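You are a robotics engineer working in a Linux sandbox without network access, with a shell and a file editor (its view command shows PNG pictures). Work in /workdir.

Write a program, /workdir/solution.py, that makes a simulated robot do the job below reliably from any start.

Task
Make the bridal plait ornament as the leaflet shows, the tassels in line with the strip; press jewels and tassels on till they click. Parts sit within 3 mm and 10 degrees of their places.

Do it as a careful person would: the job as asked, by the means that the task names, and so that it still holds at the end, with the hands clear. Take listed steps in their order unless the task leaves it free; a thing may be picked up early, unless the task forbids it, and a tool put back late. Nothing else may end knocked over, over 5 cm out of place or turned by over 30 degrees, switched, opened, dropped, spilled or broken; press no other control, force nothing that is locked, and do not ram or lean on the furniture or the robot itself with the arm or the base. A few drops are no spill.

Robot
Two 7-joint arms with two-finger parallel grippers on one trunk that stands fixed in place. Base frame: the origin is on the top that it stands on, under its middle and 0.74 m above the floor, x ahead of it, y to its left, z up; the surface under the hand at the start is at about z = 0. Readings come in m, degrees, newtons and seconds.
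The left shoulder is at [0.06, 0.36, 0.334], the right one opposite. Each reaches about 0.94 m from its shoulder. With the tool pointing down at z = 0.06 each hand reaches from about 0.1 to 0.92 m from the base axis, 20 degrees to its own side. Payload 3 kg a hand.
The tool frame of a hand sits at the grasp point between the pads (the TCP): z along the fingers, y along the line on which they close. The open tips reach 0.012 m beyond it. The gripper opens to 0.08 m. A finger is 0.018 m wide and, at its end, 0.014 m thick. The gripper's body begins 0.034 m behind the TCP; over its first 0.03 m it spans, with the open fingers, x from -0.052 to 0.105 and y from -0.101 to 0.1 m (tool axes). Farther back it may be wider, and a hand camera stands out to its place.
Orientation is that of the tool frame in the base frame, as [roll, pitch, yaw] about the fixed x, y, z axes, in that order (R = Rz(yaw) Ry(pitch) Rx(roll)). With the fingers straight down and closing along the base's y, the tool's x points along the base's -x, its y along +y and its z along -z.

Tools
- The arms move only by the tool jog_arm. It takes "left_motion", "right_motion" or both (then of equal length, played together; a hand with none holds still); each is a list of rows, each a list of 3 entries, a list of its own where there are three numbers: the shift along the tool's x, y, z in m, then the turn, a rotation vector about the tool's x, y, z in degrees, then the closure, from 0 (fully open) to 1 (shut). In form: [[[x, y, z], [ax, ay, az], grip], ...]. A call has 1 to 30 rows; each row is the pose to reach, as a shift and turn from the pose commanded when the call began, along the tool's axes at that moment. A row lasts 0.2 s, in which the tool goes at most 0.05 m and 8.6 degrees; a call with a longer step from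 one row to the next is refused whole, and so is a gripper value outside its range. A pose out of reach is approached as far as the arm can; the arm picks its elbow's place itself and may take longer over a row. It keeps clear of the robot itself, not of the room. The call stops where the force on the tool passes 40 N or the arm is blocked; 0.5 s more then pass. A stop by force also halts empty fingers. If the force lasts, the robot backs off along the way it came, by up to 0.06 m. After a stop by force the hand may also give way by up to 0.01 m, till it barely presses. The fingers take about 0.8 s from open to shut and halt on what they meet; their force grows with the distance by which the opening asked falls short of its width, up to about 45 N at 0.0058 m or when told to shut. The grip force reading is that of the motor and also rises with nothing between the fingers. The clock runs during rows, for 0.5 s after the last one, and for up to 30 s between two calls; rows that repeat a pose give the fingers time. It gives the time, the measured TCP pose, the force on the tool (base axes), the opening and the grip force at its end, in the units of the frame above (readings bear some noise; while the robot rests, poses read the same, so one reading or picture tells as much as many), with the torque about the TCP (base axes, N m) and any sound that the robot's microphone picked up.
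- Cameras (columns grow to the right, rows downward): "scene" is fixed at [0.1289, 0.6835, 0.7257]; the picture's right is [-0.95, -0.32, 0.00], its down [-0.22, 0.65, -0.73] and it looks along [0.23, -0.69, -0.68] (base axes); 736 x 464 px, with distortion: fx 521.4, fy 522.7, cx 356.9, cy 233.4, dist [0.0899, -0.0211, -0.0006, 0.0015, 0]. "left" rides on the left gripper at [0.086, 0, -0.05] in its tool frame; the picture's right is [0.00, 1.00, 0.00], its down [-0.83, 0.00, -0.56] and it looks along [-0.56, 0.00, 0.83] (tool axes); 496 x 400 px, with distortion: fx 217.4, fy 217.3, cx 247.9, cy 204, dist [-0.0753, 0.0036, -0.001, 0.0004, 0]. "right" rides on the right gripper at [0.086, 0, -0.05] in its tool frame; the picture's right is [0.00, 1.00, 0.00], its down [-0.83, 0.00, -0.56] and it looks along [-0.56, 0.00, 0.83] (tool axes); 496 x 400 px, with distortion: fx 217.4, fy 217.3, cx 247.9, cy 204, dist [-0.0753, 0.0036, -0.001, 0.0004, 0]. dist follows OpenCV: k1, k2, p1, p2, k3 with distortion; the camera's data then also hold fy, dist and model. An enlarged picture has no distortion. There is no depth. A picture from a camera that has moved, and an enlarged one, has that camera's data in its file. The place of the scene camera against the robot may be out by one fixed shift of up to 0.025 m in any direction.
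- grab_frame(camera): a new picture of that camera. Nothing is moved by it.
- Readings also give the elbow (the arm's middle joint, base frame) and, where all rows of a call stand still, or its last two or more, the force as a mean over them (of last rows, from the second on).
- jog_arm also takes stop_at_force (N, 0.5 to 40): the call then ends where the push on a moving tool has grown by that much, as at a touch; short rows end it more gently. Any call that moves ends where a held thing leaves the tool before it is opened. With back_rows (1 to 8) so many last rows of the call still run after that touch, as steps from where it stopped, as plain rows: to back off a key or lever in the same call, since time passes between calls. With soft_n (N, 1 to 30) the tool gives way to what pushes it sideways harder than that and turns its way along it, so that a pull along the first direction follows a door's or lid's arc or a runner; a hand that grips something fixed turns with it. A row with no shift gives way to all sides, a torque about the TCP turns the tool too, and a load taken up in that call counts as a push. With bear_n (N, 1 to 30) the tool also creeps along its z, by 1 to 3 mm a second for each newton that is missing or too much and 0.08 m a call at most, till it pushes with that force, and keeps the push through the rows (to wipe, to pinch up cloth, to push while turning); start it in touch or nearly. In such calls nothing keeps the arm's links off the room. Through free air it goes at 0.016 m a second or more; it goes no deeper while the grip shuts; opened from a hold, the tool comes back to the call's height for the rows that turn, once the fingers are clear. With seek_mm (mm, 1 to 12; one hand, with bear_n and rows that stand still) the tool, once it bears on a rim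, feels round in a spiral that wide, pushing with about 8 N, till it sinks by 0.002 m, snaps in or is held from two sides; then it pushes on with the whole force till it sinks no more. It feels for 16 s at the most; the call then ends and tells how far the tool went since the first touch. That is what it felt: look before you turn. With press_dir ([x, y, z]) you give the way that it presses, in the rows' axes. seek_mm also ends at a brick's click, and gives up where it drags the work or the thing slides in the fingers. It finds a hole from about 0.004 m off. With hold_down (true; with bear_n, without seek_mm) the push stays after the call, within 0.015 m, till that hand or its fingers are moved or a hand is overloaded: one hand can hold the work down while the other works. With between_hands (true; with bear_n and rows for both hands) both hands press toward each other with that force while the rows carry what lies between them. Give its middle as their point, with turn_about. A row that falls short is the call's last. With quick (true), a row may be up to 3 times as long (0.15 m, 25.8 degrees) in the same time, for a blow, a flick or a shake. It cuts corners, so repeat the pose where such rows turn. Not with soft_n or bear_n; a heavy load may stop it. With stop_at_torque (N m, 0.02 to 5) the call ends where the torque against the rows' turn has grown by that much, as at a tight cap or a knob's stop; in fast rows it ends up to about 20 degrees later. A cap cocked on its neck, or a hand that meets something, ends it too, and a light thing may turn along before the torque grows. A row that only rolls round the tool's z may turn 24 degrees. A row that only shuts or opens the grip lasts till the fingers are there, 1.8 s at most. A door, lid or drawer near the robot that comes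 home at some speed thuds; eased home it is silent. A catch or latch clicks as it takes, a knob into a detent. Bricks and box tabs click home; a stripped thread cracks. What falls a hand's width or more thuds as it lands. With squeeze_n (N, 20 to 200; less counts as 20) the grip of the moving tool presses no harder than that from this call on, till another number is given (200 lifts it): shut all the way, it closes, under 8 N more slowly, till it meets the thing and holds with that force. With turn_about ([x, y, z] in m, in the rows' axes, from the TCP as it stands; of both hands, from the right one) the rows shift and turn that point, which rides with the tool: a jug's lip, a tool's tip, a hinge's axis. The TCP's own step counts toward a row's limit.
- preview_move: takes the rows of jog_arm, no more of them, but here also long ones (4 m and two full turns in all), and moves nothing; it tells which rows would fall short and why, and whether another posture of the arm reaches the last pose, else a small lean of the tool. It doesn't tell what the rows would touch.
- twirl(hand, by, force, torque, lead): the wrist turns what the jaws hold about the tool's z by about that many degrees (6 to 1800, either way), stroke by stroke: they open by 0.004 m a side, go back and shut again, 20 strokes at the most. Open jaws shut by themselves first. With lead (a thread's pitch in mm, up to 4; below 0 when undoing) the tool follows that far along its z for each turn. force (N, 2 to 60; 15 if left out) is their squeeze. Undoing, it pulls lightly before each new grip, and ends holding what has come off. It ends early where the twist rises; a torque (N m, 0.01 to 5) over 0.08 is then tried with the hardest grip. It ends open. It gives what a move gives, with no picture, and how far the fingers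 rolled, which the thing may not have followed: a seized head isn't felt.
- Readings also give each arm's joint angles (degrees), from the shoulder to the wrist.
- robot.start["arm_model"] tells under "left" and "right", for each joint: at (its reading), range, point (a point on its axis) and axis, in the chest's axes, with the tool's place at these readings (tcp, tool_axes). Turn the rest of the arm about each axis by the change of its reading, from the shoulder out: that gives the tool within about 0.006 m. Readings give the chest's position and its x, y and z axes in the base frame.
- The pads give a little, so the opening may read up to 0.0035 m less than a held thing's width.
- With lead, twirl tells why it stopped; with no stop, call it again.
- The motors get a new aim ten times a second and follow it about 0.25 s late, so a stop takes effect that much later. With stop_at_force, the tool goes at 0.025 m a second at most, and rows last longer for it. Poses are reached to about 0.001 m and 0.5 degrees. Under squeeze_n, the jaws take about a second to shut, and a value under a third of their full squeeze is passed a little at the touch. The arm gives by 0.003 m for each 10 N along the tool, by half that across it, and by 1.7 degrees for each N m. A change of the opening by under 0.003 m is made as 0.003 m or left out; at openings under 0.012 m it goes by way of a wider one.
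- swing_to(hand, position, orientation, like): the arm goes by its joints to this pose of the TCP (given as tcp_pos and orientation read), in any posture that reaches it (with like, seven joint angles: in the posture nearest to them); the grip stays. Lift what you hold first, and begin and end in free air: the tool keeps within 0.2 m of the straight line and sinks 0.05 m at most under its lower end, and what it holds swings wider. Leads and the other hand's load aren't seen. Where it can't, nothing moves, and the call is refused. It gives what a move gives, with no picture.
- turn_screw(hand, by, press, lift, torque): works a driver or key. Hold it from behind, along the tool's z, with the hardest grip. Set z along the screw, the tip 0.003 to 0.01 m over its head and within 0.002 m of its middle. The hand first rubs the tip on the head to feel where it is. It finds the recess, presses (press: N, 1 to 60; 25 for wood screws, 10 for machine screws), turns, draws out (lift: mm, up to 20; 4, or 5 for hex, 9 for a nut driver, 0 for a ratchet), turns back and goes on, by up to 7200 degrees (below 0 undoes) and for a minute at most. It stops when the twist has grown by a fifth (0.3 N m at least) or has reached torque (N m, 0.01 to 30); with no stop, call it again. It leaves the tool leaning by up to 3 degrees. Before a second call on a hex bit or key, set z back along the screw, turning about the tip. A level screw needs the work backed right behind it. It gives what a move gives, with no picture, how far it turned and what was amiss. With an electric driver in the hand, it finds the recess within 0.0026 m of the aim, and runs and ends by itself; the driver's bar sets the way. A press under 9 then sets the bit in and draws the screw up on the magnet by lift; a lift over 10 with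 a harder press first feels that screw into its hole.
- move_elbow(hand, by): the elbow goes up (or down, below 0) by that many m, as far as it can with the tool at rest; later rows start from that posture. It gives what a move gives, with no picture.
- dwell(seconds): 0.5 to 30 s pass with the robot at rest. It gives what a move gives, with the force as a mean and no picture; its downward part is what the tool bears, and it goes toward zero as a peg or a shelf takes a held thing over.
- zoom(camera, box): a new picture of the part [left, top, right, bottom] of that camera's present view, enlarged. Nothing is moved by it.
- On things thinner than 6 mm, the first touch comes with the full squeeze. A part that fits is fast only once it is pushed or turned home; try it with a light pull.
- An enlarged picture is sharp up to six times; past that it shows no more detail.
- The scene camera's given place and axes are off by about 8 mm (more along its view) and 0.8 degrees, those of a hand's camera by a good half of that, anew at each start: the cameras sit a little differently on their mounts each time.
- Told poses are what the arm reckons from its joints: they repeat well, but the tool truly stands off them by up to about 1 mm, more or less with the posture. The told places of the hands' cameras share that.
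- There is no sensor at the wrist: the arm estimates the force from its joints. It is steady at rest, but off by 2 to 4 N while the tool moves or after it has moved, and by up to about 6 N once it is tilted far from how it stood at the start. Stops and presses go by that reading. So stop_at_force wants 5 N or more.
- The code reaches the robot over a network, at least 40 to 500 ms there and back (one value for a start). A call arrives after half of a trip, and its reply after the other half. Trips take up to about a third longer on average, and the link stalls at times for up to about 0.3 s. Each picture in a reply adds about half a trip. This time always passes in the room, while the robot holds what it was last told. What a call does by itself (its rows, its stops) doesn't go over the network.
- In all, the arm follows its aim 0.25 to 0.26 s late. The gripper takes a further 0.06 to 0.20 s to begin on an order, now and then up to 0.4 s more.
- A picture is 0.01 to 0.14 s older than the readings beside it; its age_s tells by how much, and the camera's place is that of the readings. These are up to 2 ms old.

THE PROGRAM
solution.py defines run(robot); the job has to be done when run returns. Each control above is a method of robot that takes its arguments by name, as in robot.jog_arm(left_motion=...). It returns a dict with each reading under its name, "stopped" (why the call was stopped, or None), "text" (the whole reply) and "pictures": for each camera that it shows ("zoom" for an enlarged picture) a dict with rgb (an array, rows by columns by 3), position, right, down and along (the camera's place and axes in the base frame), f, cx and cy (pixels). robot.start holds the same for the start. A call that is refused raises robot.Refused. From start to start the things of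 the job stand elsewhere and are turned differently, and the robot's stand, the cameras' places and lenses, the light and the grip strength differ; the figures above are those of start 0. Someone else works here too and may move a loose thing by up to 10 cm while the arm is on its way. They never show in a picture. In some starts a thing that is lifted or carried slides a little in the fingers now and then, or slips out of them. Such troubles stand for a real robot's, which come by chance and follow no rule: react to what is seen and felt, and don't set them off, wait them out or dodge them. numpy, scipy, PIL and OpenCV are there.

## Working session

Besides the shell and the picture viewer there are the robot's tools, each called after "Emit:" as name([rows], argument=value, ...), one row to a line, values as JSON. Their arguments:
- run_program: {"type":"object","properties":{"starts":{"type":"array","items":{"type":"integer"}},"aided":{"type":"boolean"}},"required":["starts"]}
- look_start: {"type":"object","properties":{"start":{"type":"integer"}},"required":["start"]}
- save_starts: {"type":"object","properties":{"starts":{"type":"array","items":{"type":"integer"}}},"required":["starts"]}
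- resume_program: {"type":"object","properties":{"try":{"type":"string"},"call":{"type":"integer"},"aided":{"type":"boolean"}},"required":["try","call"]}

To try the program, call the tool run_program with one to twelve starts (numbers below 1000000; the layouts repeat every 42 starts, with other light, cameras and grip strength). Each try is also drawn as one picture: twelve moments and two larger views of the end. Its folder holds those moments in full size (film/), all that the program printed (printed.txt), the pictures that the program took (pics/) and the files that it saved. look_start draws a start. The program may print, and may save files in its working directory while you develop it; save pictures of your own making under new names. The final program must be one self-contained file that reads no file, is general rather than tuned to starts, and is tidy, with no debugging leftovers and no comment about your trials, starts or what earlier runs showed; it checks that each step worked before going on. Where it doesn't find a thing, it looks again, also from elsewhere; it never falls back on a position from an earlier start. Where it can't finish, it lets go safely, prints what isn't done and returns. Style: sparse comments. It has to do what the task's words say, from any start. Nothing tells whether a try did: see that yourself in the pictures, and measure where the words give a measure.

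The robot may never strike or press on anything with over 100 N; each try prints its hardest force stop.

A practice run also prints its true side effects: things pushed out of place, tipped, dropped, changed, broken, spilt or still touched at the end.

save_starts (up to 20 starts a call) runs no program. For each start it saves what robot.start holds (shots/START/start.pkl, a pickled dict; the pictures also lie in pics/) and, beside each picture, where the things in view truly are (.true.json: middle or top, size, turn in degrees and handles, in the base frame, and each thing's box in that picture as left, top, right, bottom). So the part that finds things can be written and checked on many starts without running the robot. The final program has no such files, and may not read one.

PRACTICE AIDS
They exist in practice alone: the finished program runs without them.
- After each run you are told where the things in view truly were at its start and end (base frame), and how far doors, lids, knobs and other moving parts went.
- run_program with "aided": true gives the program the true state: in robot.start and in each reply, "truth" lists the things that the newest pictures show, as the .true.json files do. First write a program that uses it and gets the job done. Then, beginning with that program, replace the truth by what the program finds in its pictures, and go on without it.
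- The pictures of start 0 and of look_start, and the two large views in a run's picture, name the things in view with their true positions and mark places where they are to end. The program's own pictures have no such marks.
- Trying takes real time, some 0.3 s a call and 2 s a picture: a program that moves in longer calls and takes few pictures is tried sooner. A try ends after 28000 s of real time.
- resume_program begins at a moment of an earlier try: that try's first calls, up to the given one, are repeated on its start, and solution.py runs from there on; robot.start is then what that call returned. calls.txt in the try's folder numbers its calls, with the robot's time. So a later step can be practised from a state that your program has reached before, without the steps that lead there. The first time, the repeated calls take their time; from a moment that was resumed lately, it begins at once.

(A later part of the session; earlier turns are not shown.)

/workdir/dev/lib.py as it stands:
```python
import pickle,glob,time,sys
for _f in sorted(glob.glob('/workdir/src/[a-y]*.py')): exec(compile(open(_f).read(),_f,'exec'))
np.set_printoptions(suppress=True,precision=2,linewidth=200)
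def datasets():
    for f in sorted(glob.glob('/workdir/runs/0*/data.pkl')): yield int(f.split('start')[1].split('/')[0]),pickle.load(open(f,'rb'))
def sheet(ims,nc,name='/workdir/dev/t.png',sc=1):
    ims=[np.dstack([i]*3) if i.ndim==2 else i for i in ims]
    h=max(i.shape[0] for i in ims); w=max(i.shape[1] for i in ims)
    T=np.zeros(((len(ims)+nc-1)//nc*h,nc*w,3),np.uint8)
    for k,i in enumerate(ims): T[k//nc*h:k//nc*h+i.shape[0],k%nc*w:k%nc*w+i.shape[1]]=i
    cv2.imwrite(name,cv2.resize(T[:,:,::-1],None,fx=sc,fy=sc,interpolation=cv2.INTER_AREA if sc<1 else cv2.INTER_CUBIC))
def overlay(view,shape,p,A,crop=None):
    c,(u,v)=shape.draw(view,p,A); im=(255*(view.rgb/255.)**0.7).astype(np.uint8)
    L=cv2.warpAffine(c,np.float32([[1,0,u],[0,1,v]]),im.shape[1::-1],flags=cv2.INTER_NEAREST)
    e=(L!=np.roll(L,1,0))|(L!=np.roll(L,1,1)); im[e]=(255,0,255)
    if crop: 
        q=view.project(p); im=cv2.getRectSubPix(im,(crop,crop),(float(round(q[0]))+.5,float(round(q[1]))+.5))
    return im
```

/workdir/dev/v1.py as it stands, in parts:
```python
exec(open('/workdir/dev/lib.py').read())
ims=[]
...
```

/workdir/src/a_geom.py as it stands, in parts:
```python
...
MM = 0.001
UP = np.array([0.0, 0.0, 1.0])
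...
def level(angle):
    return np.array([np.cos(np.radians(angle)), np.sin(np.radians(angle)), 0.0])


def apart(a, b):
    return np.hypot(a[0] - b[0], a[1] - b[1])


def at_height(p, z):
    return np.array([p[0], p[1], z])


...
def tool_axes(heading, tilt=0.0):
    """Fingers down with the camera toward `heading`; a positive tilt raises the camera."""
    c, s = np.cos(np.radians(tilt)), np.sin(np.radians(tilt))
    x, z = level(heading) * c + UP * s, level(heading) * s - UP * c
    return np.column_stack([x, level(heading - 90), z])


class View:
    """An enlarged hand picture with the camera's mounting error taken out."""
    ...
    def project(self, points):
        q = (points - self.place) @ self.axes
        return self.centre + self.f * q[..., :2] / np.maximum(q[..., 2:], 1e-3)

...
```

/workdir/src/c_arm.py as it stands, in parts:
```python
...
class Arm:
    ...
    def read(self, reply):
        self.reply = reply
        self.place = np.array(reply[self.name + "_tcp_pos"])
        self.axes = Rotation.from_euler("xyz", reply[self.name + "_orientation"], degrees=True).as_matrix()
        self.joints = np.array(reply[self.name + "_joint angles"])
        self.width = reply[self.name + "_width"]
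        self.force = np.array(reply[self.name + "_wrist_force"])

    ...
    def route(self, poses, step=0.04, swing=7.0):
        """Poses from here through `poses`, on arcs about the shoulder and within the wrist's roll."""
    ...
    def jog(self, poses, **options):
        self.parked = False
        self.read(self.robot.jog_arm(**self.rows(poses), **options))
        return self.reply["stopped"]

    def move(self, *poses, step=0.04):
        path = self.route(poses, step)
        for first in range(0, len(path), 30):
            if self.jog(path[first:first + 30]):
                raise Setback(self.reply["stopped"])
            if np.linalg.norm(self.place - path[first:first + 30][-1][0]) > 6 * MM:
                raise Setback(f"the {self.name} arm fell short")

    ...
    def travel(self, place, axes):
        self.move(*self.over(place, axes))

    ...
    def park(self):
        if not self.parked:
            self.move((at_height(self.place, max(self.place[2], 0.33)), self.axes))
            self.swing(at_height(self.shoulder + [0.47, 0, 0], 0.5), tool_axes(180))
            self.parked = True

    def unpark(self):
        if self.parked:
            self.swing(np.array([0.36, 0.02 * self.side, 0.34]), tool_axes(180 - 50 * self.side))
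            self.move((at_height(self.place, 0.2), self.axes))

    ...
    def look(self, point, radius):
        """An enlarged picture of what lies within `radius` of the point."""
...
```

View /workdir/dev/t.png

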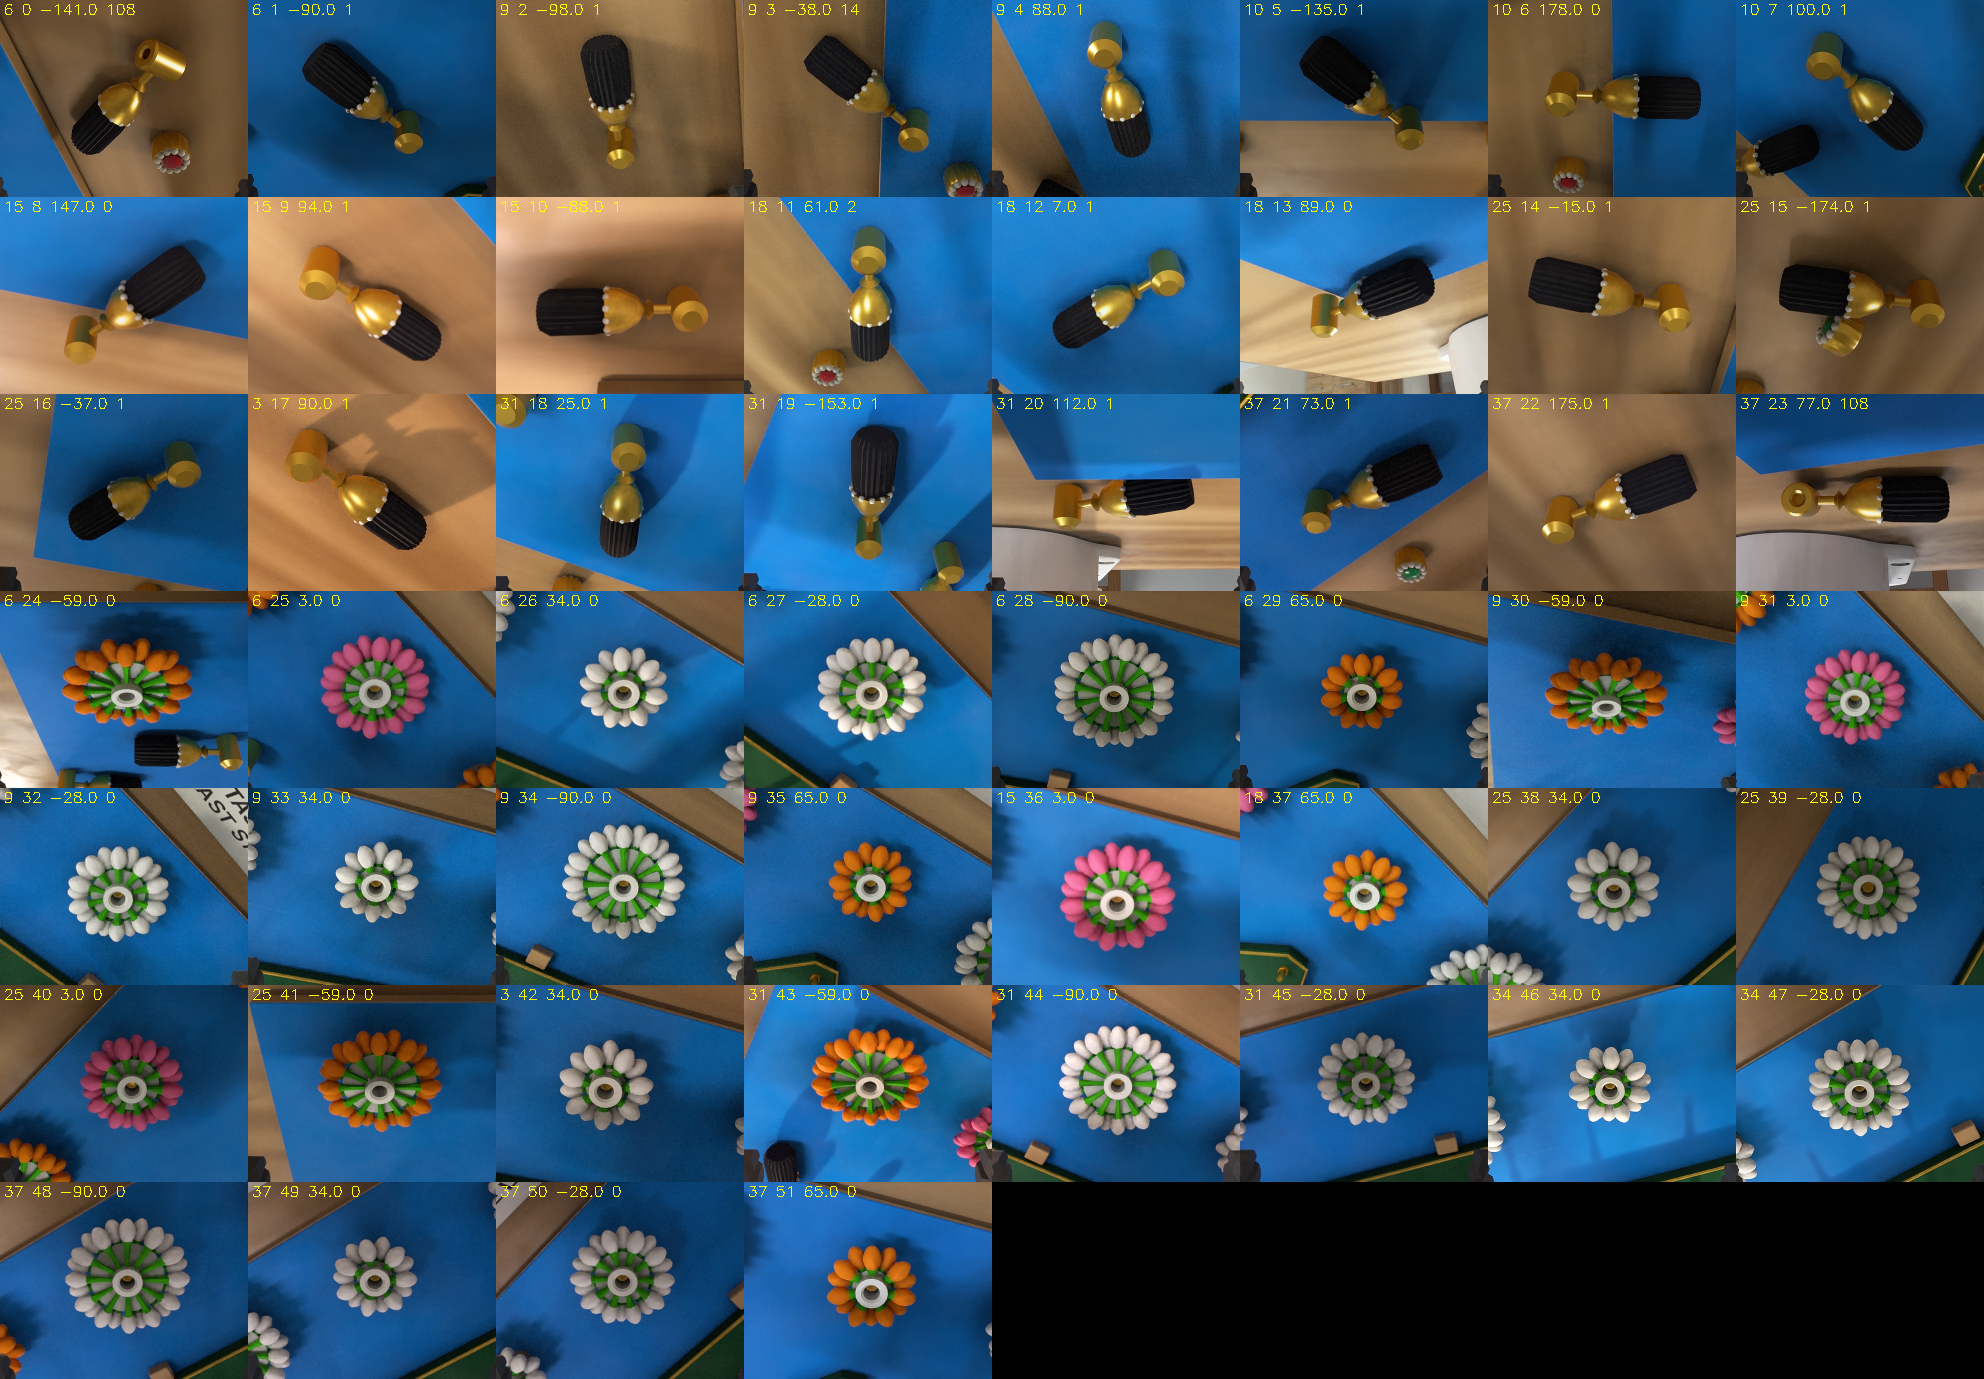

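```bash
cd /workdir && python - <<'E'
import json,glob
seen={}
for f in glob.glob('shots/0/pics/*.true.json'):
    d=json.load(open(f))
    for t in (d if isinstance(d,list) else d['things']): seen[(t['name'],tuple(t.get('centre',t.get('top',[]))))]={k:v for k,v in t.items() if k!='box'}
    if not isinstance(d,list): print([k for k in d])
for t in seen.values(): print(t)
E
cat > dev/exp1.py <<'E'

import pickle,time,builtins
_log=open('log.txt','w')
np.set_printoptions(suppress=True,precision=4)
def print(*a): builtins.print(*a,file=_log,flush=True)
def run(robot):
    arms=[Arm(robot,'left'),Arm(robot,'right')]; D=[]; last={}
    class Rb:
        def __getattr__(s,k): return getattr(robot,k)
        def zoom(s,**k):
            d=robot.zoom(**k); last['p']=dict(d['pictures']['zoom']); t=d.get('truth',[]); last['t']=t['things'] if isinstance(t,dict) else t
            return d
    for a in arms: a.robot=Rb(); a.park()
    def snap(a,tag,p,r):
        a.look(p,r); D.append((tag,a.name,last['p'],a.place,a.axes,a.width,last['t'])); pickle.dump(D,open('exp.pkl','wb'))
        print('  snap',tag,[(t['name'],t['centre'],t.get('yaw'),t.get('tilt'),t.get('foot_top_z')) for t in last['t'] if np.linalg.norm(t['centre']-p)<0.035])
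    def say(a,tag): 
        print(tag,a.place,a.width,a.force,a.reply['stopped'],{k:v for k,v in a.reply.items() if 'sound' in k or 'heard' in k or k==a.name+'_grip_force'})
    def grip(a,w,**k): a.closure=1-w/0.08; a.jog([(a.place,a.axes)],**k)
    X0=np.array([0.353,0.01,0]); studs=[X0+[0,y*MM,0] for y in (116.2,70.1,19.4,-35.6,-95.3,-159.3)]
    def job(a,tag,P,h0,S,h1,w,z1,force,sq,r):
        R=tool_axes(h0); a.closure=1-w/0.08
        a.travel(P+0.05*UP,R); snap(a,tag+' before',P,r); a.move((P,R),step=0.02); say(a,'down')
        snap(a,tag+' around',P,r)
        grip(a,0,squeeze_n=sq); say(a,'grip'); snap(a,tag+' grip',P,r)
        a.move((P+0.02*UP,R),step=0.007); say(a,'lift')
        R=tool_axes(h1); a.travel(at_height(S,z1+0.05),R); snap(a,tag+' held',a.place,r); snap(a,tag+' stud',at_height(S,0.03),0.03)
        a.move((at_height(S,z1+0.022),R)); snap(a,tag+' hover',a.place-0.01*UP,r)
        a.jog(a.route([(at_height(S,z1-0.008),R)],0.002),stop_at_force=force); say(a,'press'); print(a.reply['text'])
        snap(a,tag+' pressed',a.place,r)
        grip(a,a.width+0.008); say(a,'open'); a.move((a.place+0.05*UP,R),step=0.02); snap(a,tag+' after',at_height(S,0.03),r)
    a=arms[1]; a.unpark()
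    for i,(dy,dia) in enumerate(((.162,39),(-.008,39),(.247,48),(-.093,48))):
        job(a,f'wreath{i}',X0+[0.095,dy,0.036],180,studs[i],90,(dia+16)*MM,0.034,9,20,0.035)
    job(a,'wreath5',X0+[0.095,.077,0.036],180,studs[5],90,0.073,0.034,9,20,0.035)
    job(a,'jewel0',np.array([0.191,-0.032,0.0145]),180,studs[0],180,0.036,0.046,28,200,0.025)
    job(a,'jewel1',np.array([0.254,0.207,0.0265]),180,studs[1],180,0.036,0.046,28,200,0.025)
    ts=[X0+np.array(v)*MM for v in ([0,187.5,0],[25.5,158,0],[-25.5,158,0])]
    for k,P in enumerate(([0.235,0.085,0.022],[0.342,0.333,0.022])):
        P=np.array(P); a.travel(P+0.07*UP,tool_axes(180)); snap(a,'tassel look',P,0.045)
        t=min(last['t'],key=lambda t:np.linalg.norm(t['centre']-P)); yaw=t['yaw']
        v=View(last['p'],np.zeros(6)); 
        dark=lambda s: v.rgb[tuple(v.project(P+s*0.024*level(yaw)).astype(int)[::-1])].sum()
        print('yaw',yaw,dark(1),dark(-1))
        if dark(1)>dark(-1): yaw+=180
        job(a,f'tassel{k}',P-0.0275*level(yaw)+0.007*UP,yaw+180,ts[k],270,0.03,0.037,28,200,0.04)
E
cat src/a_geom.py src/c_arm.py dev/exp1.py > solution.py
```

```text
['time_s', 'things']
['time_s', 'things']
['time_s', 'things']
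{'name': 'large bud wreath', 'centre': [0.448, 0.087, 0.028], 'size': [0.057, 0.057, 0.012], 'yaw': -90.0, 'tilt': 0, 'foot_top_z': [0.022, 0.034]}
{'name': 'large bud wreath', 'centre': [0.448, 0.342, 0.028], 'size': [0.057, 0.057, 0.012], 'yaw': -59.0, 'tilt': 0, 'foot_top_z': [0.022, 0.034]}
{'name': 'medium bud wreath', 'centre': [0.448, -0.083, 0.028], 'size': [0.048, 0.048, 0.012], 'yaw': -28.0, 'tilt': 0, 'foot_top_z': [0.022, 0.034]}
{'name': 'medium bud wreath', 'centre': [0.448, 0.257, 0.028], 'size': [0.048, 0.048, 0.012], 'yaw': 3.0, 'tilt': 0, 'foot_top_z': [0.022, 0.034]}
{'name': 'small bud wreath', 'centre': [0.448, 0.002, 0.028], 'size': [0.039, 0.039, 0.012], 'yaw': 34.0, 'tilt': 0, 'foot_top_z': [0.022, 0.034]}
{'name': 'small bud wreath', 'centre': [0.448, 0.172, 0.028], 'size': [0.039, 0.039, 0.012], 'yaw': 65.0, 'tilt': 0, 'foot_top_z': [0.022, 0.034]}
{'name': 'jewel', 'centre': [0.355, -0.256, 0.019], 'size': [0.021, 0.021, 0.015], 'yaw': -62.0, 'tilt': 0, 'foot_top_z': [0.012, 0.027]}
{'name': 'jewel', 'centre': [0.207, 0.26, 0.007], 'size': [0.021, 0.021, 0.015], 'yaw': -75.0, 'tilt': 0, 'foot_top_z': [0.0, 0.015]}
{'name': 'jewel', 'centre': [0.229, -0.255, 0.019], 'size': [0.021, 0.021, 0.015], 'yaw': -13.0, 'tilt': 0, 'foot_top_z': [0.012, 0.027]}
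{'name': 'jewel', 'centre': [0.191, -0.032, 0.007], 'size': [0.021, 0.021, 0.015], 'yaw': 76.0, 'tilt': 0, 'foot_top_z': [0.0, 0.015]}
{'name': 'jewel', 'centre': [0.254, 0.207, 0.019], 'size': [0.021, 0.021, 0.015], 'yaw': -42.0, 'tilt': 0, 'foot_top_z': [0.012, 0.027]}
{'name': 'jewel', 'centre': [0.312, -0.245, 0.019], 'size': [0.021, 0.021, 0.015], 'yaw': -130.0, 'tilt': 0, 'foot_top_z': [0.012, 0.027]}
{'name': 'tassel', 'centre': [0.18, 0.176, 0.01], 'size': [0.069, 0.02, 0.021], 'yaw': -147.0, 'tilt': 1, 'foot_top_z': [-0.001, 0.021]}
{'name': 'tassel', 'centre': [0.342, 0.333, 0.022], 'size': [0.069, 0.02, 0.021], 'yaw': 101.0, 'tilt': 1, 'foot_top_z': [0.011, 0.033]}
{'name': 'tassel', 'centre': [0.235, 0.085, 0.022], 'size': [0.069, 0.02, 0.021], 'yaw': 80.0, 'tilt': 1, 'foot_top_z': [0.011, 0.033]}
{'name': 'plait ornament leaflet', 'centre': [0.613, 0.08, 0.133], 'size': [0.42, 0.193, 0.265], 'yaw': -94.0, 'tilt': 0, 'foot_top_z': [0.0, 0.265]}
```

Emit:
run_program(starts=[0], aided=true)

```text
start 0: the program crashed; ended at 60 s after 34 calls; force stops 0; side effects: none; picture: runs/015_start0/film.png
truly, at the start (base frame, m): large bud wreath middle [0.448, 0.087, 0.028], turned -90.0 degrees; large bud wreath middle [0.448, 0.342, 0.028], turned -59.0 degrees; medium bud wreath middle [0.448, -0.083, 0.028], turned -28.0 degrees; medium bud wreath middle [0.448, 0.257, 0.028], turned 3.0 degrees; small bud wreath middle [0.448, 0.002, 0.028], turned 34.0 degrees; small bud wreath middle [0.448, 0.172, 0.028], turned 65.0 degrees; jewel middle [0.355, -0.256, 0.019], turned -62.0 degrees; jewel middle [0.207, 0.26, 0.007], turned -75.0 degrees; jewel middle [0.229, -0.255, 0.019], turned -13.0 degrees; jewel middle [0.191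, -0.032, 0.007], turned 76.0 degrees; jewel middle [0.254, 0.207, 0.019], turned -42.0 degrees; jewel middle [0.312, -0.245, 0.019], turned -130.0 degrees; tassel middle [0.18, 0.176, 0.01], turned -147.0 degrees; tassel middle [0.342, 0.333, 0.022], turned 101.0 degrees; tassel middle [0.235, 0.085, 0.022], turned 80.0 degrees; plait ornament leaflet middle [0.613, 0.08, 0.133], turned -94.0 degrees
truly, at the end (base frame, m): large bud wreath middle [0.448, 0.087, 0.028], turned -90.0 degrees; large bud wreath middle [0.448, 0.342, 0.028], turned -59.0 degrees; medium bud wreath middle [0.448, -0.083, 0.028], turned -28.0 degrees; medium bud wreath middle [0.448, 0.257, 0.028], turned 3.0 degrees; small bud wreath middle [0.374, 0.067, 0.025], turned -110.0 degrees; small bud wreath middle [0.353, 0.127, 0.025], turned -25.0 degrees; jewel middle [0.355, -0.256, 0.019], turned -62.0 degrees; jewel middle [0.207, 0.26, 0.007], turned -75.0 degrees; jewel middle [0.229, -0.255, 0.019], turned -13.0 degrees; jewel middle [0.191, -0.032, 0.007], turned 76.0 degrees; jewel middle [0.254, 0.207, 0.019], turned -42.0 degrees; jewel middle [0.312, -0.245, 0.019], turned -130.0 degrees; tassel middle [0.18, 0.176, 0.01], turned -147.0 degrees; tassel middle [0.342, 0.333, 0.022], turned 101.0 degrees; tassel middle [0.235, 0.085, 0.022], turned 80.0 degrees; plait board middle [0.353, 0.072, 0.013], turned -90.0 degrees
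Traceback (most recent call last):
  File "solution.py", line 288, in run
    job(a,f'wreath{i}',X0+[0.095,dy,0.036],180,studs[i],90,(dia+16)*MM,0.034,9,20,0.035)
    ~~~^^^^^^^^^^^^^^^^^^^^^^^^^^^^^^^^^^^^^^^^^^^^^^^^^^^^^^^^^^^^^^^^^^^^^^^^^^^^^^^^^
  File "solution.py", line 281, in job
    R=tool_axes(h1); a.travel(at_height(S,z1+0.05),R); snap(a,tag+' held',a.place,r); snap(a,tag+' stud',at_height(S,0.03),0.03)
                     ~~~~~~~~^^^^^^^^^^^^^^^^^^^^^^^^
  File "solution.py", line 193, in travel
    self.move(*self.over(place, axes))
    ~~~~~~~~~^^^^^^^^^^^^^^^^^^^^^^^^^
  File "solution.py", line 177, in move
    raise Setback(self.reply["stopped"])
<run_path>.Setback: stopped in row 4 (right hand): the held thing left the tool; the commanded pose is now the measured one
```

```bash
cd /workdir && cat runs/015_start0/log.txt | cut -c1-600; cat > dev/v2.py <<'E'
exec(open('/workdir/dev/lib.py').read())
D=pickle.load(open(sys.argv[1],'rb')); ims=[]
for d in D:
    if len(sys.argv)>3 and not any(k in d[0] for k in sys.argv[3:]): continue
    im=(255*(d[2]['rgb']/255.)**0.7).astype(np.uint8).copy(); cv2.putText(im,d[0],(3,24),0,0.9,(255,255,0),2); ims.append(im)
nc=int(sys.argv[2]); sheet(ims,nc,sc=min(1,3.4/nc))
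E
python dev/v2.py runs/015_start0/exp.pkl 4
```

```text
  snap wreath0 before [('small bud wreath', [0.448, 0.172, 0.028], 65.0, 0, [0.022, 0.034])]
down [0.4478 0.1719 0.0352] 0.0551 [-0.1 -0.1  1.2] None {'right_grip_force': 0.1}
  snap wreath0 around [('small bud wreath', [0.448, 0.172, 0.028], 65.0, 0, [0.022, 0.034])]
grip [0.4477 0.1717 0.0353] 0.0377 [-0.1 -0.2  1.3] None {'right_grip_force': 17.4}
  snap wreath0 grip [('small bud wreath', [0.448, 0.172, 0.028], 65.0, 0, [0.022, 0.034])]
lift [0.4478 0.172  0.0559] 0.0377 [ 0.2 -0.1 -2.1] None {'right_grip_force': 17.0}
  snap wreath0 held [('small bud wreath', [0.354, 0.125, 0.077], -25.0, 1, [0.071, 0.083])]
  snap wreath0 stud []
  snap wreath0 hover [('small bud wreath', [0.354, 0.127, 0.048], -25.0, 1, [0.042, 0.054])]
press [0.3528 0.1268 0.0322] 0.0377 [ 0.8 -0.2  1. ] stopped in row 14 (right hand): the force on the tool changed by as much as was asked; the commanded pose now lies on the row's line, as far along as the tool got {'right_grip_force': 17.6}
time_s: 33.2
left_tcp_pos: [0.5302, 0.3598, 0.4999]
left_orientation: [180.0, 0.0, 180.0]
left_wrist_force: [-0.6, -1.1, -0.1]
left_moment: [0.11, 0.03, -0.28]
left_width: 0.0801
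left_grip_force: 0.2
left_joint angles: [1.9, -16.0, -1.6, 111.4, -0.4, 84.6, 0.4]
left_elbow: [0.0522, 0.363, 0.6612]
right_tcp_pos: [0.3528, 0.1268, 0.0322]
right_orientation: [-180.0, 0.0, 90.3]
right_wrist_force: [0.8, -0.2, 1.0]
right_moment: [0.12, 0.12, -0.01]
right_width: 0.0377
right_grip_force: 17.6
right_joint angles: [14.8, 45.3, 42.3, 117.8, -51.9, 37.5, -177.6]
right_elbow: [0.3052, -0.2379, 0.5129]
right joints allow a turn about the tool's z of: [360.0, -40.0]
chest position: [-0.0001, 0.0, 0.334]
chest axes: [[1.0, 0.0, 0.0], [0.0, 1.0, 0.0], [0.0, 0.0, 1.0]]
stopped in row 14 (right hand): the force on the tool changed by as much as was asked; the commanded pose now lies on the row's line, as far along as the tool got
  snap wreath0 pressed [('small bud wreath', [0.353, 0.127, 0.025], -25.0, 0, [0.019, 0.031])]
open [0.3527 0.1269 0.0321] 0.0457 [0.8 0.2 0.5] None {'right_grip_force': 0.0}
  snap wreath0 after [('small bud wreath', [0.353, 0.127, 0.025], -25.0, 0, [0.019, 0.031])]
  snap wreath1 before [('small bud wreath', [0.448, 0.002, 0.028], 34.0, 0, [0.022, 0.034])]
down [0.4476 0.0018 0.0355] 0.0547 [0.4 0.4 0.9] None {'right_grip_force': 0.1}
  snap wreath1 around [('small bud wreath', [0.448, 0.002, 0.028], 34.0, 0, [0.022, 0.034])]
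grip [0.4474 0.0017 0.0356] 0.0376 [0.4 0.4 1. ] None {'right_grip_force': 17.6}
  snap wreath1 grip [('small bud wreath', [0.448, 0.002, 0.028], 34.0, 0, [0.022, 0.034])]
lift [0.4485 0.0016 0.0557] 0.0376 [ 0.9  0.1 -2. ] None {'right_grip_force': 17.0}
```

View /workdir/dev/t.png

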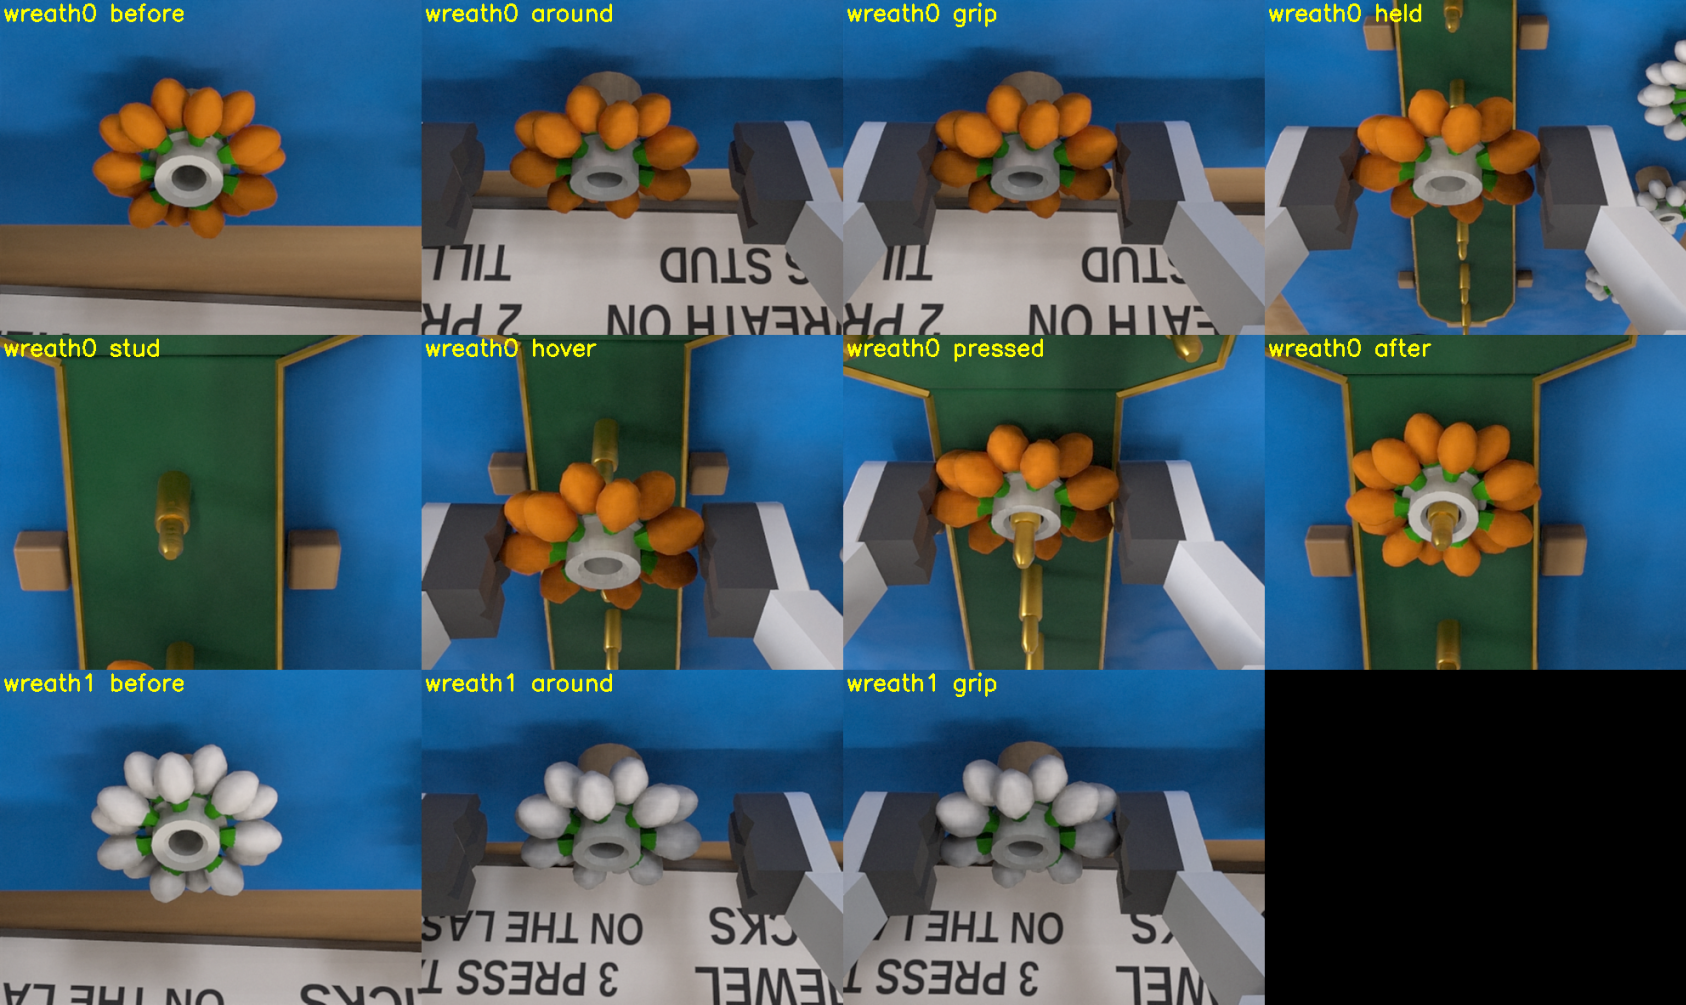

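```bash
cd /workdir && python - <<'E'
s=open('dev/exp1.py').read()
s=s.replace("    def job(a,tag,P,h0,S,h1,w,z1,force,sq,r):","""    def job(a,tag,P,*k):
        for n in range(3):
            try: return job1(a,tag,P,*k)
            except Setback as e:
                print('SETBACK',e,a.reply['text'].split('chest axes')[1]); a.closure=0; snap(a,tag+' lost',at_height(a.place,0.02),0.09)
                t=min([t for t in last['t'] if tag[:5] in t['name']],key=lambda t:apart(t['centre'],a.place)); print(t); P=np.array(t['centre'])+0.008*UP
    def job1(a,tag,P,h0,S,h1,w,z1,force,sq,r):""")
s=s.replace("print(a.reply['text'])","print(a.reply['text'].split('chest axes')[1][60:],[k for k in a.reply if 'left' not in k and 'right' not in k])")
s=s.replace("        snap(a,tag+' around',P,r)\n","")
open('dev/exp1.py','w').write(s)
E
cat src/a_geom.py src/c_arm.py dev/exp1.py > solution.py
```

```text
(no output)
```

Emit:
run_program(starts=[0], aided=true)

```text
start 0: the program ran to its end; ended at 373 s after 248 calls; force stops 1, the hardest at 45 N; side effects: jade jewel1 on the floor; picture: runs/016_start0/film.png
truly, at the start (base frame, m): large bud wreath middle [0.448, 0.087, 0.028], turned -90.0 degrees; large bud wreath middle [0.448, 0.342, 0.028], turned -59.0 degrees; medium bud wreath middle [0.448, -0.083, 0.028], turned -28.0 degrees; medium bud wreath middle [0.448, 0.257, 0.028], turned 3.0 degrees; small bud wreath middle [0.448, 0.002, 0.028], turned 34.0 degrees; small bud wreath middle [0.448, 0.172, 0.028], turned 65.0 degrees; jewel middle [0.355, -0.256, 0.019], turned -62.0 degrees; jewel middle [0.207, 0.26, 0.007], turned -75.0 degrees; jewel middle [0.229, -0.255, 0.019], turned -13.0 degrees; jewel middle [0.191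, -0.032, 0.007], turned 76.0 degrees; jewel middle [0.254, 0.207, 0.019], turned -42.0 degrees; jewel middle [0.312, -0.245, 0.019], turned -130.0 degrees; tassel middle [0.18, 0.176, 0.01], turned -147.0 degrees; tassel middle [0.342, 0.333, 0.022], turned 101.0 degrees; tassel middle [0.235, 0.085, 0.022], turned 80.0 degrees; plait ornament leaflet middle [0.613, 0.08, 0.133], turned -94.0 degrees
truly, at the end (base frame, m): large bud wreath middle [0.369, -0.204, 0.016], turned -161.0 degrees; large bud wreath middle [0.423, 0.335, 0.028], turned -81.0 degrees; medium bud wreath middle [0.372, -0.081, 0.019], turned -111.0 degrees; medium bud wreath middle [0.374, -0.026, 0.021], turned -118.0 degrees; small bud wreath middle [0.375, 0.025, 0.022], turned -45.0 degrees; small bud wreath middle [0.376, 0.07, 0.023], turned -26.0 degrees; jewel middle [-0.46, -0.516, -0.729], turned 61.0 degrees; jewel middle [0.145, 0.288, 0.007], turned 72.0 degrees; jewel middle [0.109, -0.292, 0.01], turned 68.0 degrees; jewel middle [0.376, 0.07, 0.037], turned 75.0 degrees; tassel middle [0.11, 0.211, 0.01], turned -108.0 degrees; tassel middle [0.321, 0.367, 0.022], turned 79.0 degrees; tassel middle [0.378, 0.17, 0.033], turned -91.0 degrees; plait board middle [0.236, 0.118, 0.013], turned -111.0 degrees; plait strip middle [0.373, -0.045, 0.02], turned -91.0 degrees; plait ornament leaflet middle [0.613, 0.08, 0.133], turned -94.0 degrees
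```

```bash
cd /workdir && cat runs/016_start0/log.txt | sed -e 's/the force on the tool changed by as much as was asked//; s/the commanded pose.*tool got//; s/stopped in row//; s/right_grip_force//; s/bud wreath//g; s/(right hand)//' | grep -v -e 'stud \[' -e before -e "^down" -e '^lift' -e '^$' -e 'snap.* grip' -e hover -e "^ \['time" | cut -c1-230
```

```text
grip [0.4485 0.1717 0.0361] 0.0377 [0.8 0.4 0.4] None {'': 18.1}
  snap wreath0 held [('small ', [0.354, 0.127, 0.076], -25.0, 0, [0.07, 0.082])]
press [0.3535 0.1265 0.0435] 0.0377 [ 0.7  1.  -1. ]  10 : ;  {'': 17.7}
d in row 10 : ;  ['stopped', 'text', 'time_s', 'chest position', 'chest axes', 'truth', 'pictures']
  snap wreath0 pressed [('small ', [0.354, 0.127, 0.035], -26.0, 8, [0.026, 0.044])]
open [0.3534 0.1265 0.0435] 0.0457 [ 0.7  1.  -1. ] None {'': 0.0}
  snap wreath0 after [('small ', [0.353, 0.126, 0.025], -25.0, 0, [0.019, 0.031])]
grip [0.4481 0.0015 0.0356] 0.0376 [-0.7 -0.1  0.6] None {'': 17.3}
  snap wreath1 held [('small ', [0.353, 0.081, 0.076], -56.0, 0, [0.07, 0.082])]
press [0.3532 0.0796 0.0326] 0.0376 [0.3 0.  1.4]  14 : ;  {'': 17.3}
d in row 14 : ;  ['stopped', 'text', 'time_s', 'chest position', 'chest axes', 'truth', 'pictures']
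  snap wreath1 pressed [('small ', [0.354, 0.08, 0.025], -56.0, 0, [0.019, 0.031]), ('plait board', [0.353, 0.072, 0.013], -90.0, 0, [0.0, 0.027])]
open [0.353  0.0803 0.0328] 0.0456 [ 0.3 -0.7  0.8] None {'': 0.0}
  snap wreath1 after [('small ', [0.353, 0.081, 0.025], -56.0, 0, [0.019, 0.031]), ('plait board', [0.353, 0.072, 0.013], -90.0, 0, [0.0, 0.027])]
grip [0.4488 0.2575 0.0361] 0.0471 [ 0.1 -0.5  0.3] None {'': 17.2}
  snap wreath2 held [('medium ', [0.354, 0.031, 0.076], -87.0, 0, [0.07, 0.081])]
press [0.3529 0.0291 0.0329] 0.0471 [ 0.2 -0.4  0.5]  15 : ;  {'': 17.8}
d in row 15 : ;  ['stopped', 'text', 'time_s', 'chest position', 'chest axes', 'truth', 'pictures']
  snap wreath2 pressed [('medium ', [0.354, 0.03, 0.025], -87.0, 0, [0.019, 0.031]), ('plait strip', [0.353, 0.011, 0.025], -90.0, 0, [0.012, 0.038])]
open [0.3529 0.0291 0.0328] 0.0551 [ 0.3 -0.3 -0.2] None {'': 0.1}
  snap wreath2 after [('medium ', [0.354, 0.03, 0.025], -87.0, 0, [0.019, 0.031]), ('plait strip', [0.353, 0.011, 0.025], -90.0, 0, [0.012, 0.038])]
grip [ 0.4479 -0.0833  0.0359] 0.0466 [ 0.9 -0.9 -0.6] None {'': 17.5}
  snap wreath3 held [('medium ', [0.353, -0.025, 0.076], -118.0, 0, [0.071, 0.082])]
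press [ 0.3528 -0.0249  0.033 ] 0.0466 [ 0.4 -0.1  0.5]  15 : ;  {'': 16.5}
d in row 15 : ;  ['stopped', 'text', 'time_s', 'chest position', 'chest axes', 'truth', 'pictures']
  snap wreath3 pressed [('medium ', [0.353, -0.025, 0.025], -118.0, 0, [0.019, 0.031])]
open [ 0.354  -0.0245  0.0328] 0.0546 [ 0.1  0.3 -0.5] None {'': 0.0}
  snap wreath3 after [('medium ', [0.353, -0.025, 0.025], -118.0, 0, [0.019, 0.031])]
grip [0.4474 0.0871 0.0368] 0.053 [ 0.6 -2.6  3.6] None {'': 20.7}
  snap wreath5 held [('large ', [0.354, -0.151, 0.074], -180.0, 0, [0.068, 0.08])]
press [ 0.3529 -0.1495  0.0341] 0.0537 [ 0.5 -1.1  1.2]  14 : ;  {'': 18.1}
d in row 14 : ;  ['stopped', 'text', 'time_s', 'chest position', 'chest axes', 'truth', 'pictures']
  snap wreath5 pressed [('large ', [0.353, -0.15, 0.025], 180.0, 0, [0.019, 0.031])]
open [ 0.3529 -0.1496  0.034 ] 0.0619 [ 0.7 -0.6  0. ] None {'': 0.1}
  snap wreath5 after [('large ', [0.353, -0.15, 0.025], 180.0, 0, [0.019, 0.031])]
grip [ 0.1907 -0.0322  0.0141] 0.0196 [ 0.9 -1.1  1.1] None {'': 44.8}
  snap jewel0 held [('jewel', [0.354, 0.126, 0.09], 76.0, 1, [0.083, 0.098])]
press [0.3527 0.1259 0.045 ] 0.0196 [-4.  -7.8 18.9] None {'': 45.1, 'heard': 'snap'}
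, 1.0]]
heard: snap ['stopped', 'text', 'time_s', 'chest position', 'chest axes', 'heard', 'truth', 'pictures']
  snap jewel0 pressed [('small ', [0.353, 0.126, 0.025], -25.0, 0, [0.019, 0.031]), ('jewel', [0.353, 0.126, 0.038], 76.0, 0, [0.031, 0.046])]
open [0.3527 0.1257 0.0448] 0.0275 [ 0.1 -0.3  0.9] None {'': 0.0}
SETBACK the right arm fell short : [[1.0, 0.0, 0.0], [0.0, 1.0, 0.0], [0.0, 0.0, 1.0]]
  snap jewel0 lost [('small ', [0.353, 0.125, 0.025], -25.0, 0, [0.019, 0.031]), ('jewel', [0.353, 0.126, 0.038], 76.0, 0, [0.031, 0.046])]
{'name': 'jewel', 'centre': [0.353, 0.126, 0.038], 'size': [0.021, 0.021, 0.015], 'yaw': 76.0, 'tilt': 0, 'foot_top_z': [0.031, 0.046]}
grip [0.3529 0.1261 0.0461] 0.0196 [ 0.1 -0.5  0.3] None {'': 44.9}
  snap jewel0 held [('small ', [0.353, 0.125, 0.075], -25.0, 1, [0.069, 0.081]), ('jewel', [0.353, 0.126, 0.088], 76.0, 0, [0.081, 0.096])]
press [0.3522 0.1267 0.046 ] 0.0196 [-3.6 -8.3 20.5] None {'': 44.9}
, 1.0]] ['stopped', 'text', 'time_s', 'chest position', 'chest axes', 'truth', 'pictures']
  snap jewel0 pressed [('small ', [0.352, 0.126, 0.025], -25.0, 0, [0.019, 0.03]), ('jewel', [0.353, 0.127, 0.038], 76.0, 0, [0.031, 0.046])]
open [0.3522 0.1267 0.0461] 0.0275 [ 0.4 -0.4  0.8] None {'': 0.0}
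SETBACK the right arm fell short : [[1.0, 0.0, 0.0], [0.0, 1.0, 0.0], [0.0, 0.0, 1.0]]
  snap jewel0 lost [('small ', [0.352, 0.126, 0.025], -25.0, 0, [0.019, 0.031]), ('jewel', [0.353, 0.127, 0.038], 76.0, 0, [0.031, 0.046])]
{'name': 'jewel', 'centre': [0.353, 0.127, 0.038], 'size': [0.021, 0.021, 0.015], 'yaw': 76.0, 'tilt': 0, 'foot_top_z': [0.031, 0.046]}
grip [0.3531 0.1269 0.0462] 0.0196 [ 0.3 -0.9  0.8] None {'': 45.1}
  snap jewel0 held [('small ', [0.352, 0.126, 0.074], -25.0, 0, [0.068, 0.08]), ('jewel', [0.352, 0.126, 0.088], 76.0, 0, [0.081, 0.095])]
press [0.3539 0.1265 0.046 ] 0.0196 [-2.7 -6.9 17.7] None {'': 45.0}
, 1.0]] ['stopped', 'text', 'time_s', 'chest position', 'chest axes', 'truth', 'pictures']
  snap jewel0 pressed [('small ', [0.353, 0.126, 0.025], -25.0, 0, [0.019, 0.031]), ('jewel', [0.353, 0.127, 0.038], 76.0, 0, [0.031, 0.046])]
open [0.3538 0.1265 0.046 ] 0.0275 [1.7 0.  0.5] None {'': 0.1}
SETBACK the right arm fell short : [[1.0, 0.0, 0.0], [0.0, 1.0, 0.0], [0.0, 0.0, 1.0]]
  snap jewel0 lost [('small ', [0.353, 0.126, 0.025], -25.0, 0, [0.019, 0.031]), ('jewel', [0.353, 0.127, 0.038], 76.0, 0, [0.031, 0.046])]
{'name': 'jewel', 'centre': [0.353, 0.127, 0.038], 'size': [0.021, 0.021, 0.015], 'yaw': 76.0, 'tilt': 0, 'foot_top_z': [0.031, 0.046]}
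grip [0.2546 0.2065 0.0266] 0.0196 [ 0.3 -0.2  1.4] None {'': 44.6}
  snap jewel1 held [('jewel', [0.351, 0.079, 0.089], -43.0, 0, [0.081, 0.096])]
press [0.3531 0.0806 0.0458] 0.0196 [-1.9 -5.4 20.7] None {'': 44.8, 'heard': 'snap'}
heard: snap ['stopped', 'text', 'time_s', 'chest position', 'chest axes', 'heard', 'truth', 'pictures']
  snap jewel1 pressed [('small ', [0.353, 0.081, 0.025], -56.0, 0, [0.019, 0.03]), ('jewel', [0.352, 0.081, 0.038], -43.0, 0, [0.031, 0.046]), ('plait board', [0.353, 0.072, 0.013], -90.0, 0, [0.0, 0.027])]
open [0.3531 0.0808 0.0458] 0.0275 [0.9 0.2 0.2] None {'': 0.1}
SETBACK the right arm fell short : [[1.0, 0.0, 0.0], [0.0, 1.0, 0.0], [0.0, 0.0, 1.0]]
  snap jewel1 lost [('small ', [0.353, 0.081, 0.025], -56.0, 0, [0.019, 0.031]), ('jewel', [0.352, 0.081, 0.038], -43.0, 0, [0.031, 0.046]), ('plait board', [0.353, 0.072, 0.013], -90.0, 0, [0.0, 0.027])]
{'name': 'jewel', 'centre': [0.352, 0.081, 0.038], 'size': [0.021, 0.021, 0.015], 'yaw': -43.0, 'tilt': 0, 'foot_top_z': [0.031, 0.046]}
grip [0.3521 0.0809 0.045 ] 0.0196 [-0.4 -0.1  0.1] None {'': 44.8}
  snap jewel1 held [('small ', [0.354, 0.081, 0.075], -56.0, 1, [0.069, 0.081]), ('jewel', [0.353, 0.08, 0.089], -43.0, 0, [0.081, 0.096])]
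press [0.3527 0.0806 0.0491] 0.0196 [-0.6 -0.2 -1.1]  16 : ;  {'': 45.2}
d in row 16 : ;  ['stopped', 'text', 'time_s', 'chest position', 'chest axes', 'truth', 'pictures']
  snap jewel1 pressed [('small ', [0.355, 0.081, 0.029], -57.0, 5, [0.021, 0.037]), ('jewel', [0.353, 0.081, 0.042], -44.0, 5, [0.034, 0.051])]
open [0.3535 0.0797 0.049 ] 0.0275 [ 0.4 -0.2 -1.3] None {'': 0.0}
  snap jewel1 after [('small ', [0.355, 0.081, 0.029], -57.0, 6, [0.02, 0.037]), ('jewel', [0.353, 0.081, 0.042], -44.0, 6, [0.033, 0.051]), ('plait board', [0.353, 0.072, 0.013], -90.0, 0, [0.0, 0.027])]
  snap tassel look [('tassel', [0.235, 0.085, 0.022], 80.0, 1, [0.011, 0.033])]
yaw 80.0 149 35
grip [0.2393 0.112  0.0298] 0.0129 [ 0.8  0.2 -0.4] None {'': 44.7}
  snap tassel0 held [('tassel', [0.354, 0.225, 0.08], -90.0, 0, [0.069, 0.091])]
press [0.3547 0.1979 0.0386] 0.0129 [-0.9 -5.6 19.6] None {'': 45.2, 'heard': 'snap'}
, 1.0]]
heard: snap ['stopped', 'text', 'time_s', 'chest position', 'chest axes', 'heard', 'truth', 'pictures']
  snap tassel0 pressed [('tassel', [0.355, 0.226, 0.031], -90.0, 1, [0.02, 0.042])]
open [0.354  0.1986 0.0389] 0.0209 [ 0.7 -0.5 -1.1] None {'': 0.0}
SETBACK the right arm fell short : [[1.0, 0.0, 0.0], [0.0, 1.0, 0.0], [0.0, 0.0, 1.0]]
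  snap tassel0 lost [('tassel', [0.353, 0.225, 0.035], -90.0, 6, [0.023, 0.046])]
{'name': 'tassel', 'centre': [0.353, 0.225, 0.035], 'size': [0.069, 0.02, 0.021], 'yaw': -90.0, 'tilt': 6, 'foot_top_z': [0.023, 0.046]}
grip [0.3534 0.2252 0.0418] 0.0194 [ 0.8  0.7 -0.4] None {'': 44.7}
SETBACK  22 : the arm was blocked (hand on something outside); the commanded pose is now the measured one : [[1.0, 0.0, 0.0], [0.0, 1.0, 0.0], [0.0, 0.0, 1.0]]
heard: thud, thud
stops so far: 1
 22 : the arm was blocked (hand on something outside); the commanded pose is now the measured one
  snap tassel0 lost []
{'name': 'tassel', 'centre': [0.382, 0.183, 0.088], 'size': [0.069, 0.02, 0.021], 'yaw': -149.0, 'tilt': 33, 'foot_top_z': [0.069, 0.106]}
SETBACK  5 : the held thing left the tool; the commanded pose is now the measured one : [[1.0, 0.0, 0.0], [0.0, 1.0, 0.0], [0.0, 0.0, 1.0]]
stops so far: 1
 5 : the held thing left the tool; the commanded pose is now the measured one
  snap tassel0 lost [('tassel', [0.387, 0.19, 0.047], -145.0, 2, [0.035, 0.059])]
{'name': 'tassel', 'centre': [0.387, 0.19, 0.047], 'size': [0.069, 0.02, 0.021], 'yaw': -145.0, 'tilt': 2, 'foot_top_z': [0.035, 0.059]}
  snap tassel look []
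yaw 79.0 184 193
grip [0.3367 0.3059 0.0286] 0.0 [ 0.7  0.7 -0.9] None {'': 34.9}
  snap tassel1 held []
SETBACK  1 : the force on the tool passed its limit at 45 N (the readings are from after the stop); the commanded pose is now the measured one : [[1.0, 0.0, 0.0], [0.0, 1.0, 0.0], [0.0, 0.0, 1.0]]
stops so far: 2, the hardest at 45 N
 1 : the force on the tool passed its limit at 45 N (the readings are from after the stop); the commanded pose is now the measured one
  snap tassel1 lost []
{'name': 'tassel', 'centre': [0.387, 0.191, 0.046], 'size': [0.069, 0.02, 0.021], 'yaw': -145.0, 'tilt': 3, 'foot_top_z': [0.034, 0.059]}
grip [0.3865 0.1914 0.0539] 0.0219 [-0.5  1.7 -0.3] None {'': 44.7}
  snap tassel1 held [('tassel', [0.378, 0.171, 0.08], -106.0, 22, [0.062, 0.098])]
press [0.3784 0.1706 0.0383] 0.0179 [-2.4 -3.3 17.9] None {'': 45.3}
, 1.0]]
stops so far: 2, the hardest at 45 N ['stopped', 'text', 'time_s', 'chest position', 'chest axes', 'stops so far', 'truth', 'pictures']
  snap tassel1 pressed [('tassel', [0.378, 0.176, 0.033], -106.0, 17, [0.016, 0.049])]
open [0.379  0.1709 0.0408] 0.0258 [ 1.1 -0.7 -0.4] None {'': 0.2}
SETBACK the right arm fell short : [[1.0, 0.0, 0.0], [0.0, 1.0, 0.0], [0.0, 0.0, 1.0]]
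stops so far: 2, the hardest at 45 N
  snap tassel1 lost [('tassel', [0.38, 0.174, 0.039], -106.0, 17, [0.025, 0.053])]
{'name': 'tassel', 'centre': [0.38, 0.174, 0.039], 'size': [0.069, 0.02, 0.021], 'yaw': -106.0, 'tilt': 17, 'foot_top_z': [0.025, 0.053]}
grip [0.3803 0.1746 0.0465] 0.0187 [ 0.8 -0.3 -1.3] None {'': 45.1}
  snap tassel1 held [('tassel', [0.379, 0.168, 0.078], -94.0, 20, [0.061, 0.096])]
press [0.379  0.1704 0.0384] 0.0185 [-1.9 -2.8 17.4] None {'': 45.3}
, 1.0]]
stops so far: 2, the hardest at 45 N ['stopped', 'text', 'time_s', 'chest position', 'chest axes', 'stops so far', 'truth', 'pictures']
  snap tassel1 pressed [('tassel', [0.379, 0.17, 0.031], -91.0, 16, [0.016, 0.047])]
open [0.3798 0.1706 0.0397] 0.0264 [ 1.2  0.2 -0.7] None {'': 0.0}
SETBACK the right arm fell short : [[1.0, 0.0, 0.0], [0.0, 1.0, 0.0], [0.0, 0.0, 1.0]]
stops so far: 2, the hardest at 45 N
  snap tassel1 lost [('tassel', [0.378, 0.17, 0.033], -91.0, 5, [0.02, 0.045])]
{'name': 'tassel', 'centre': [0.378, 0.17, 0.033], 'size': [0.069, 0.02, 0.021], 'yaw': -91.0, 'tilt': 5, 'foot_top_z': [0.02, 0.045]}
```

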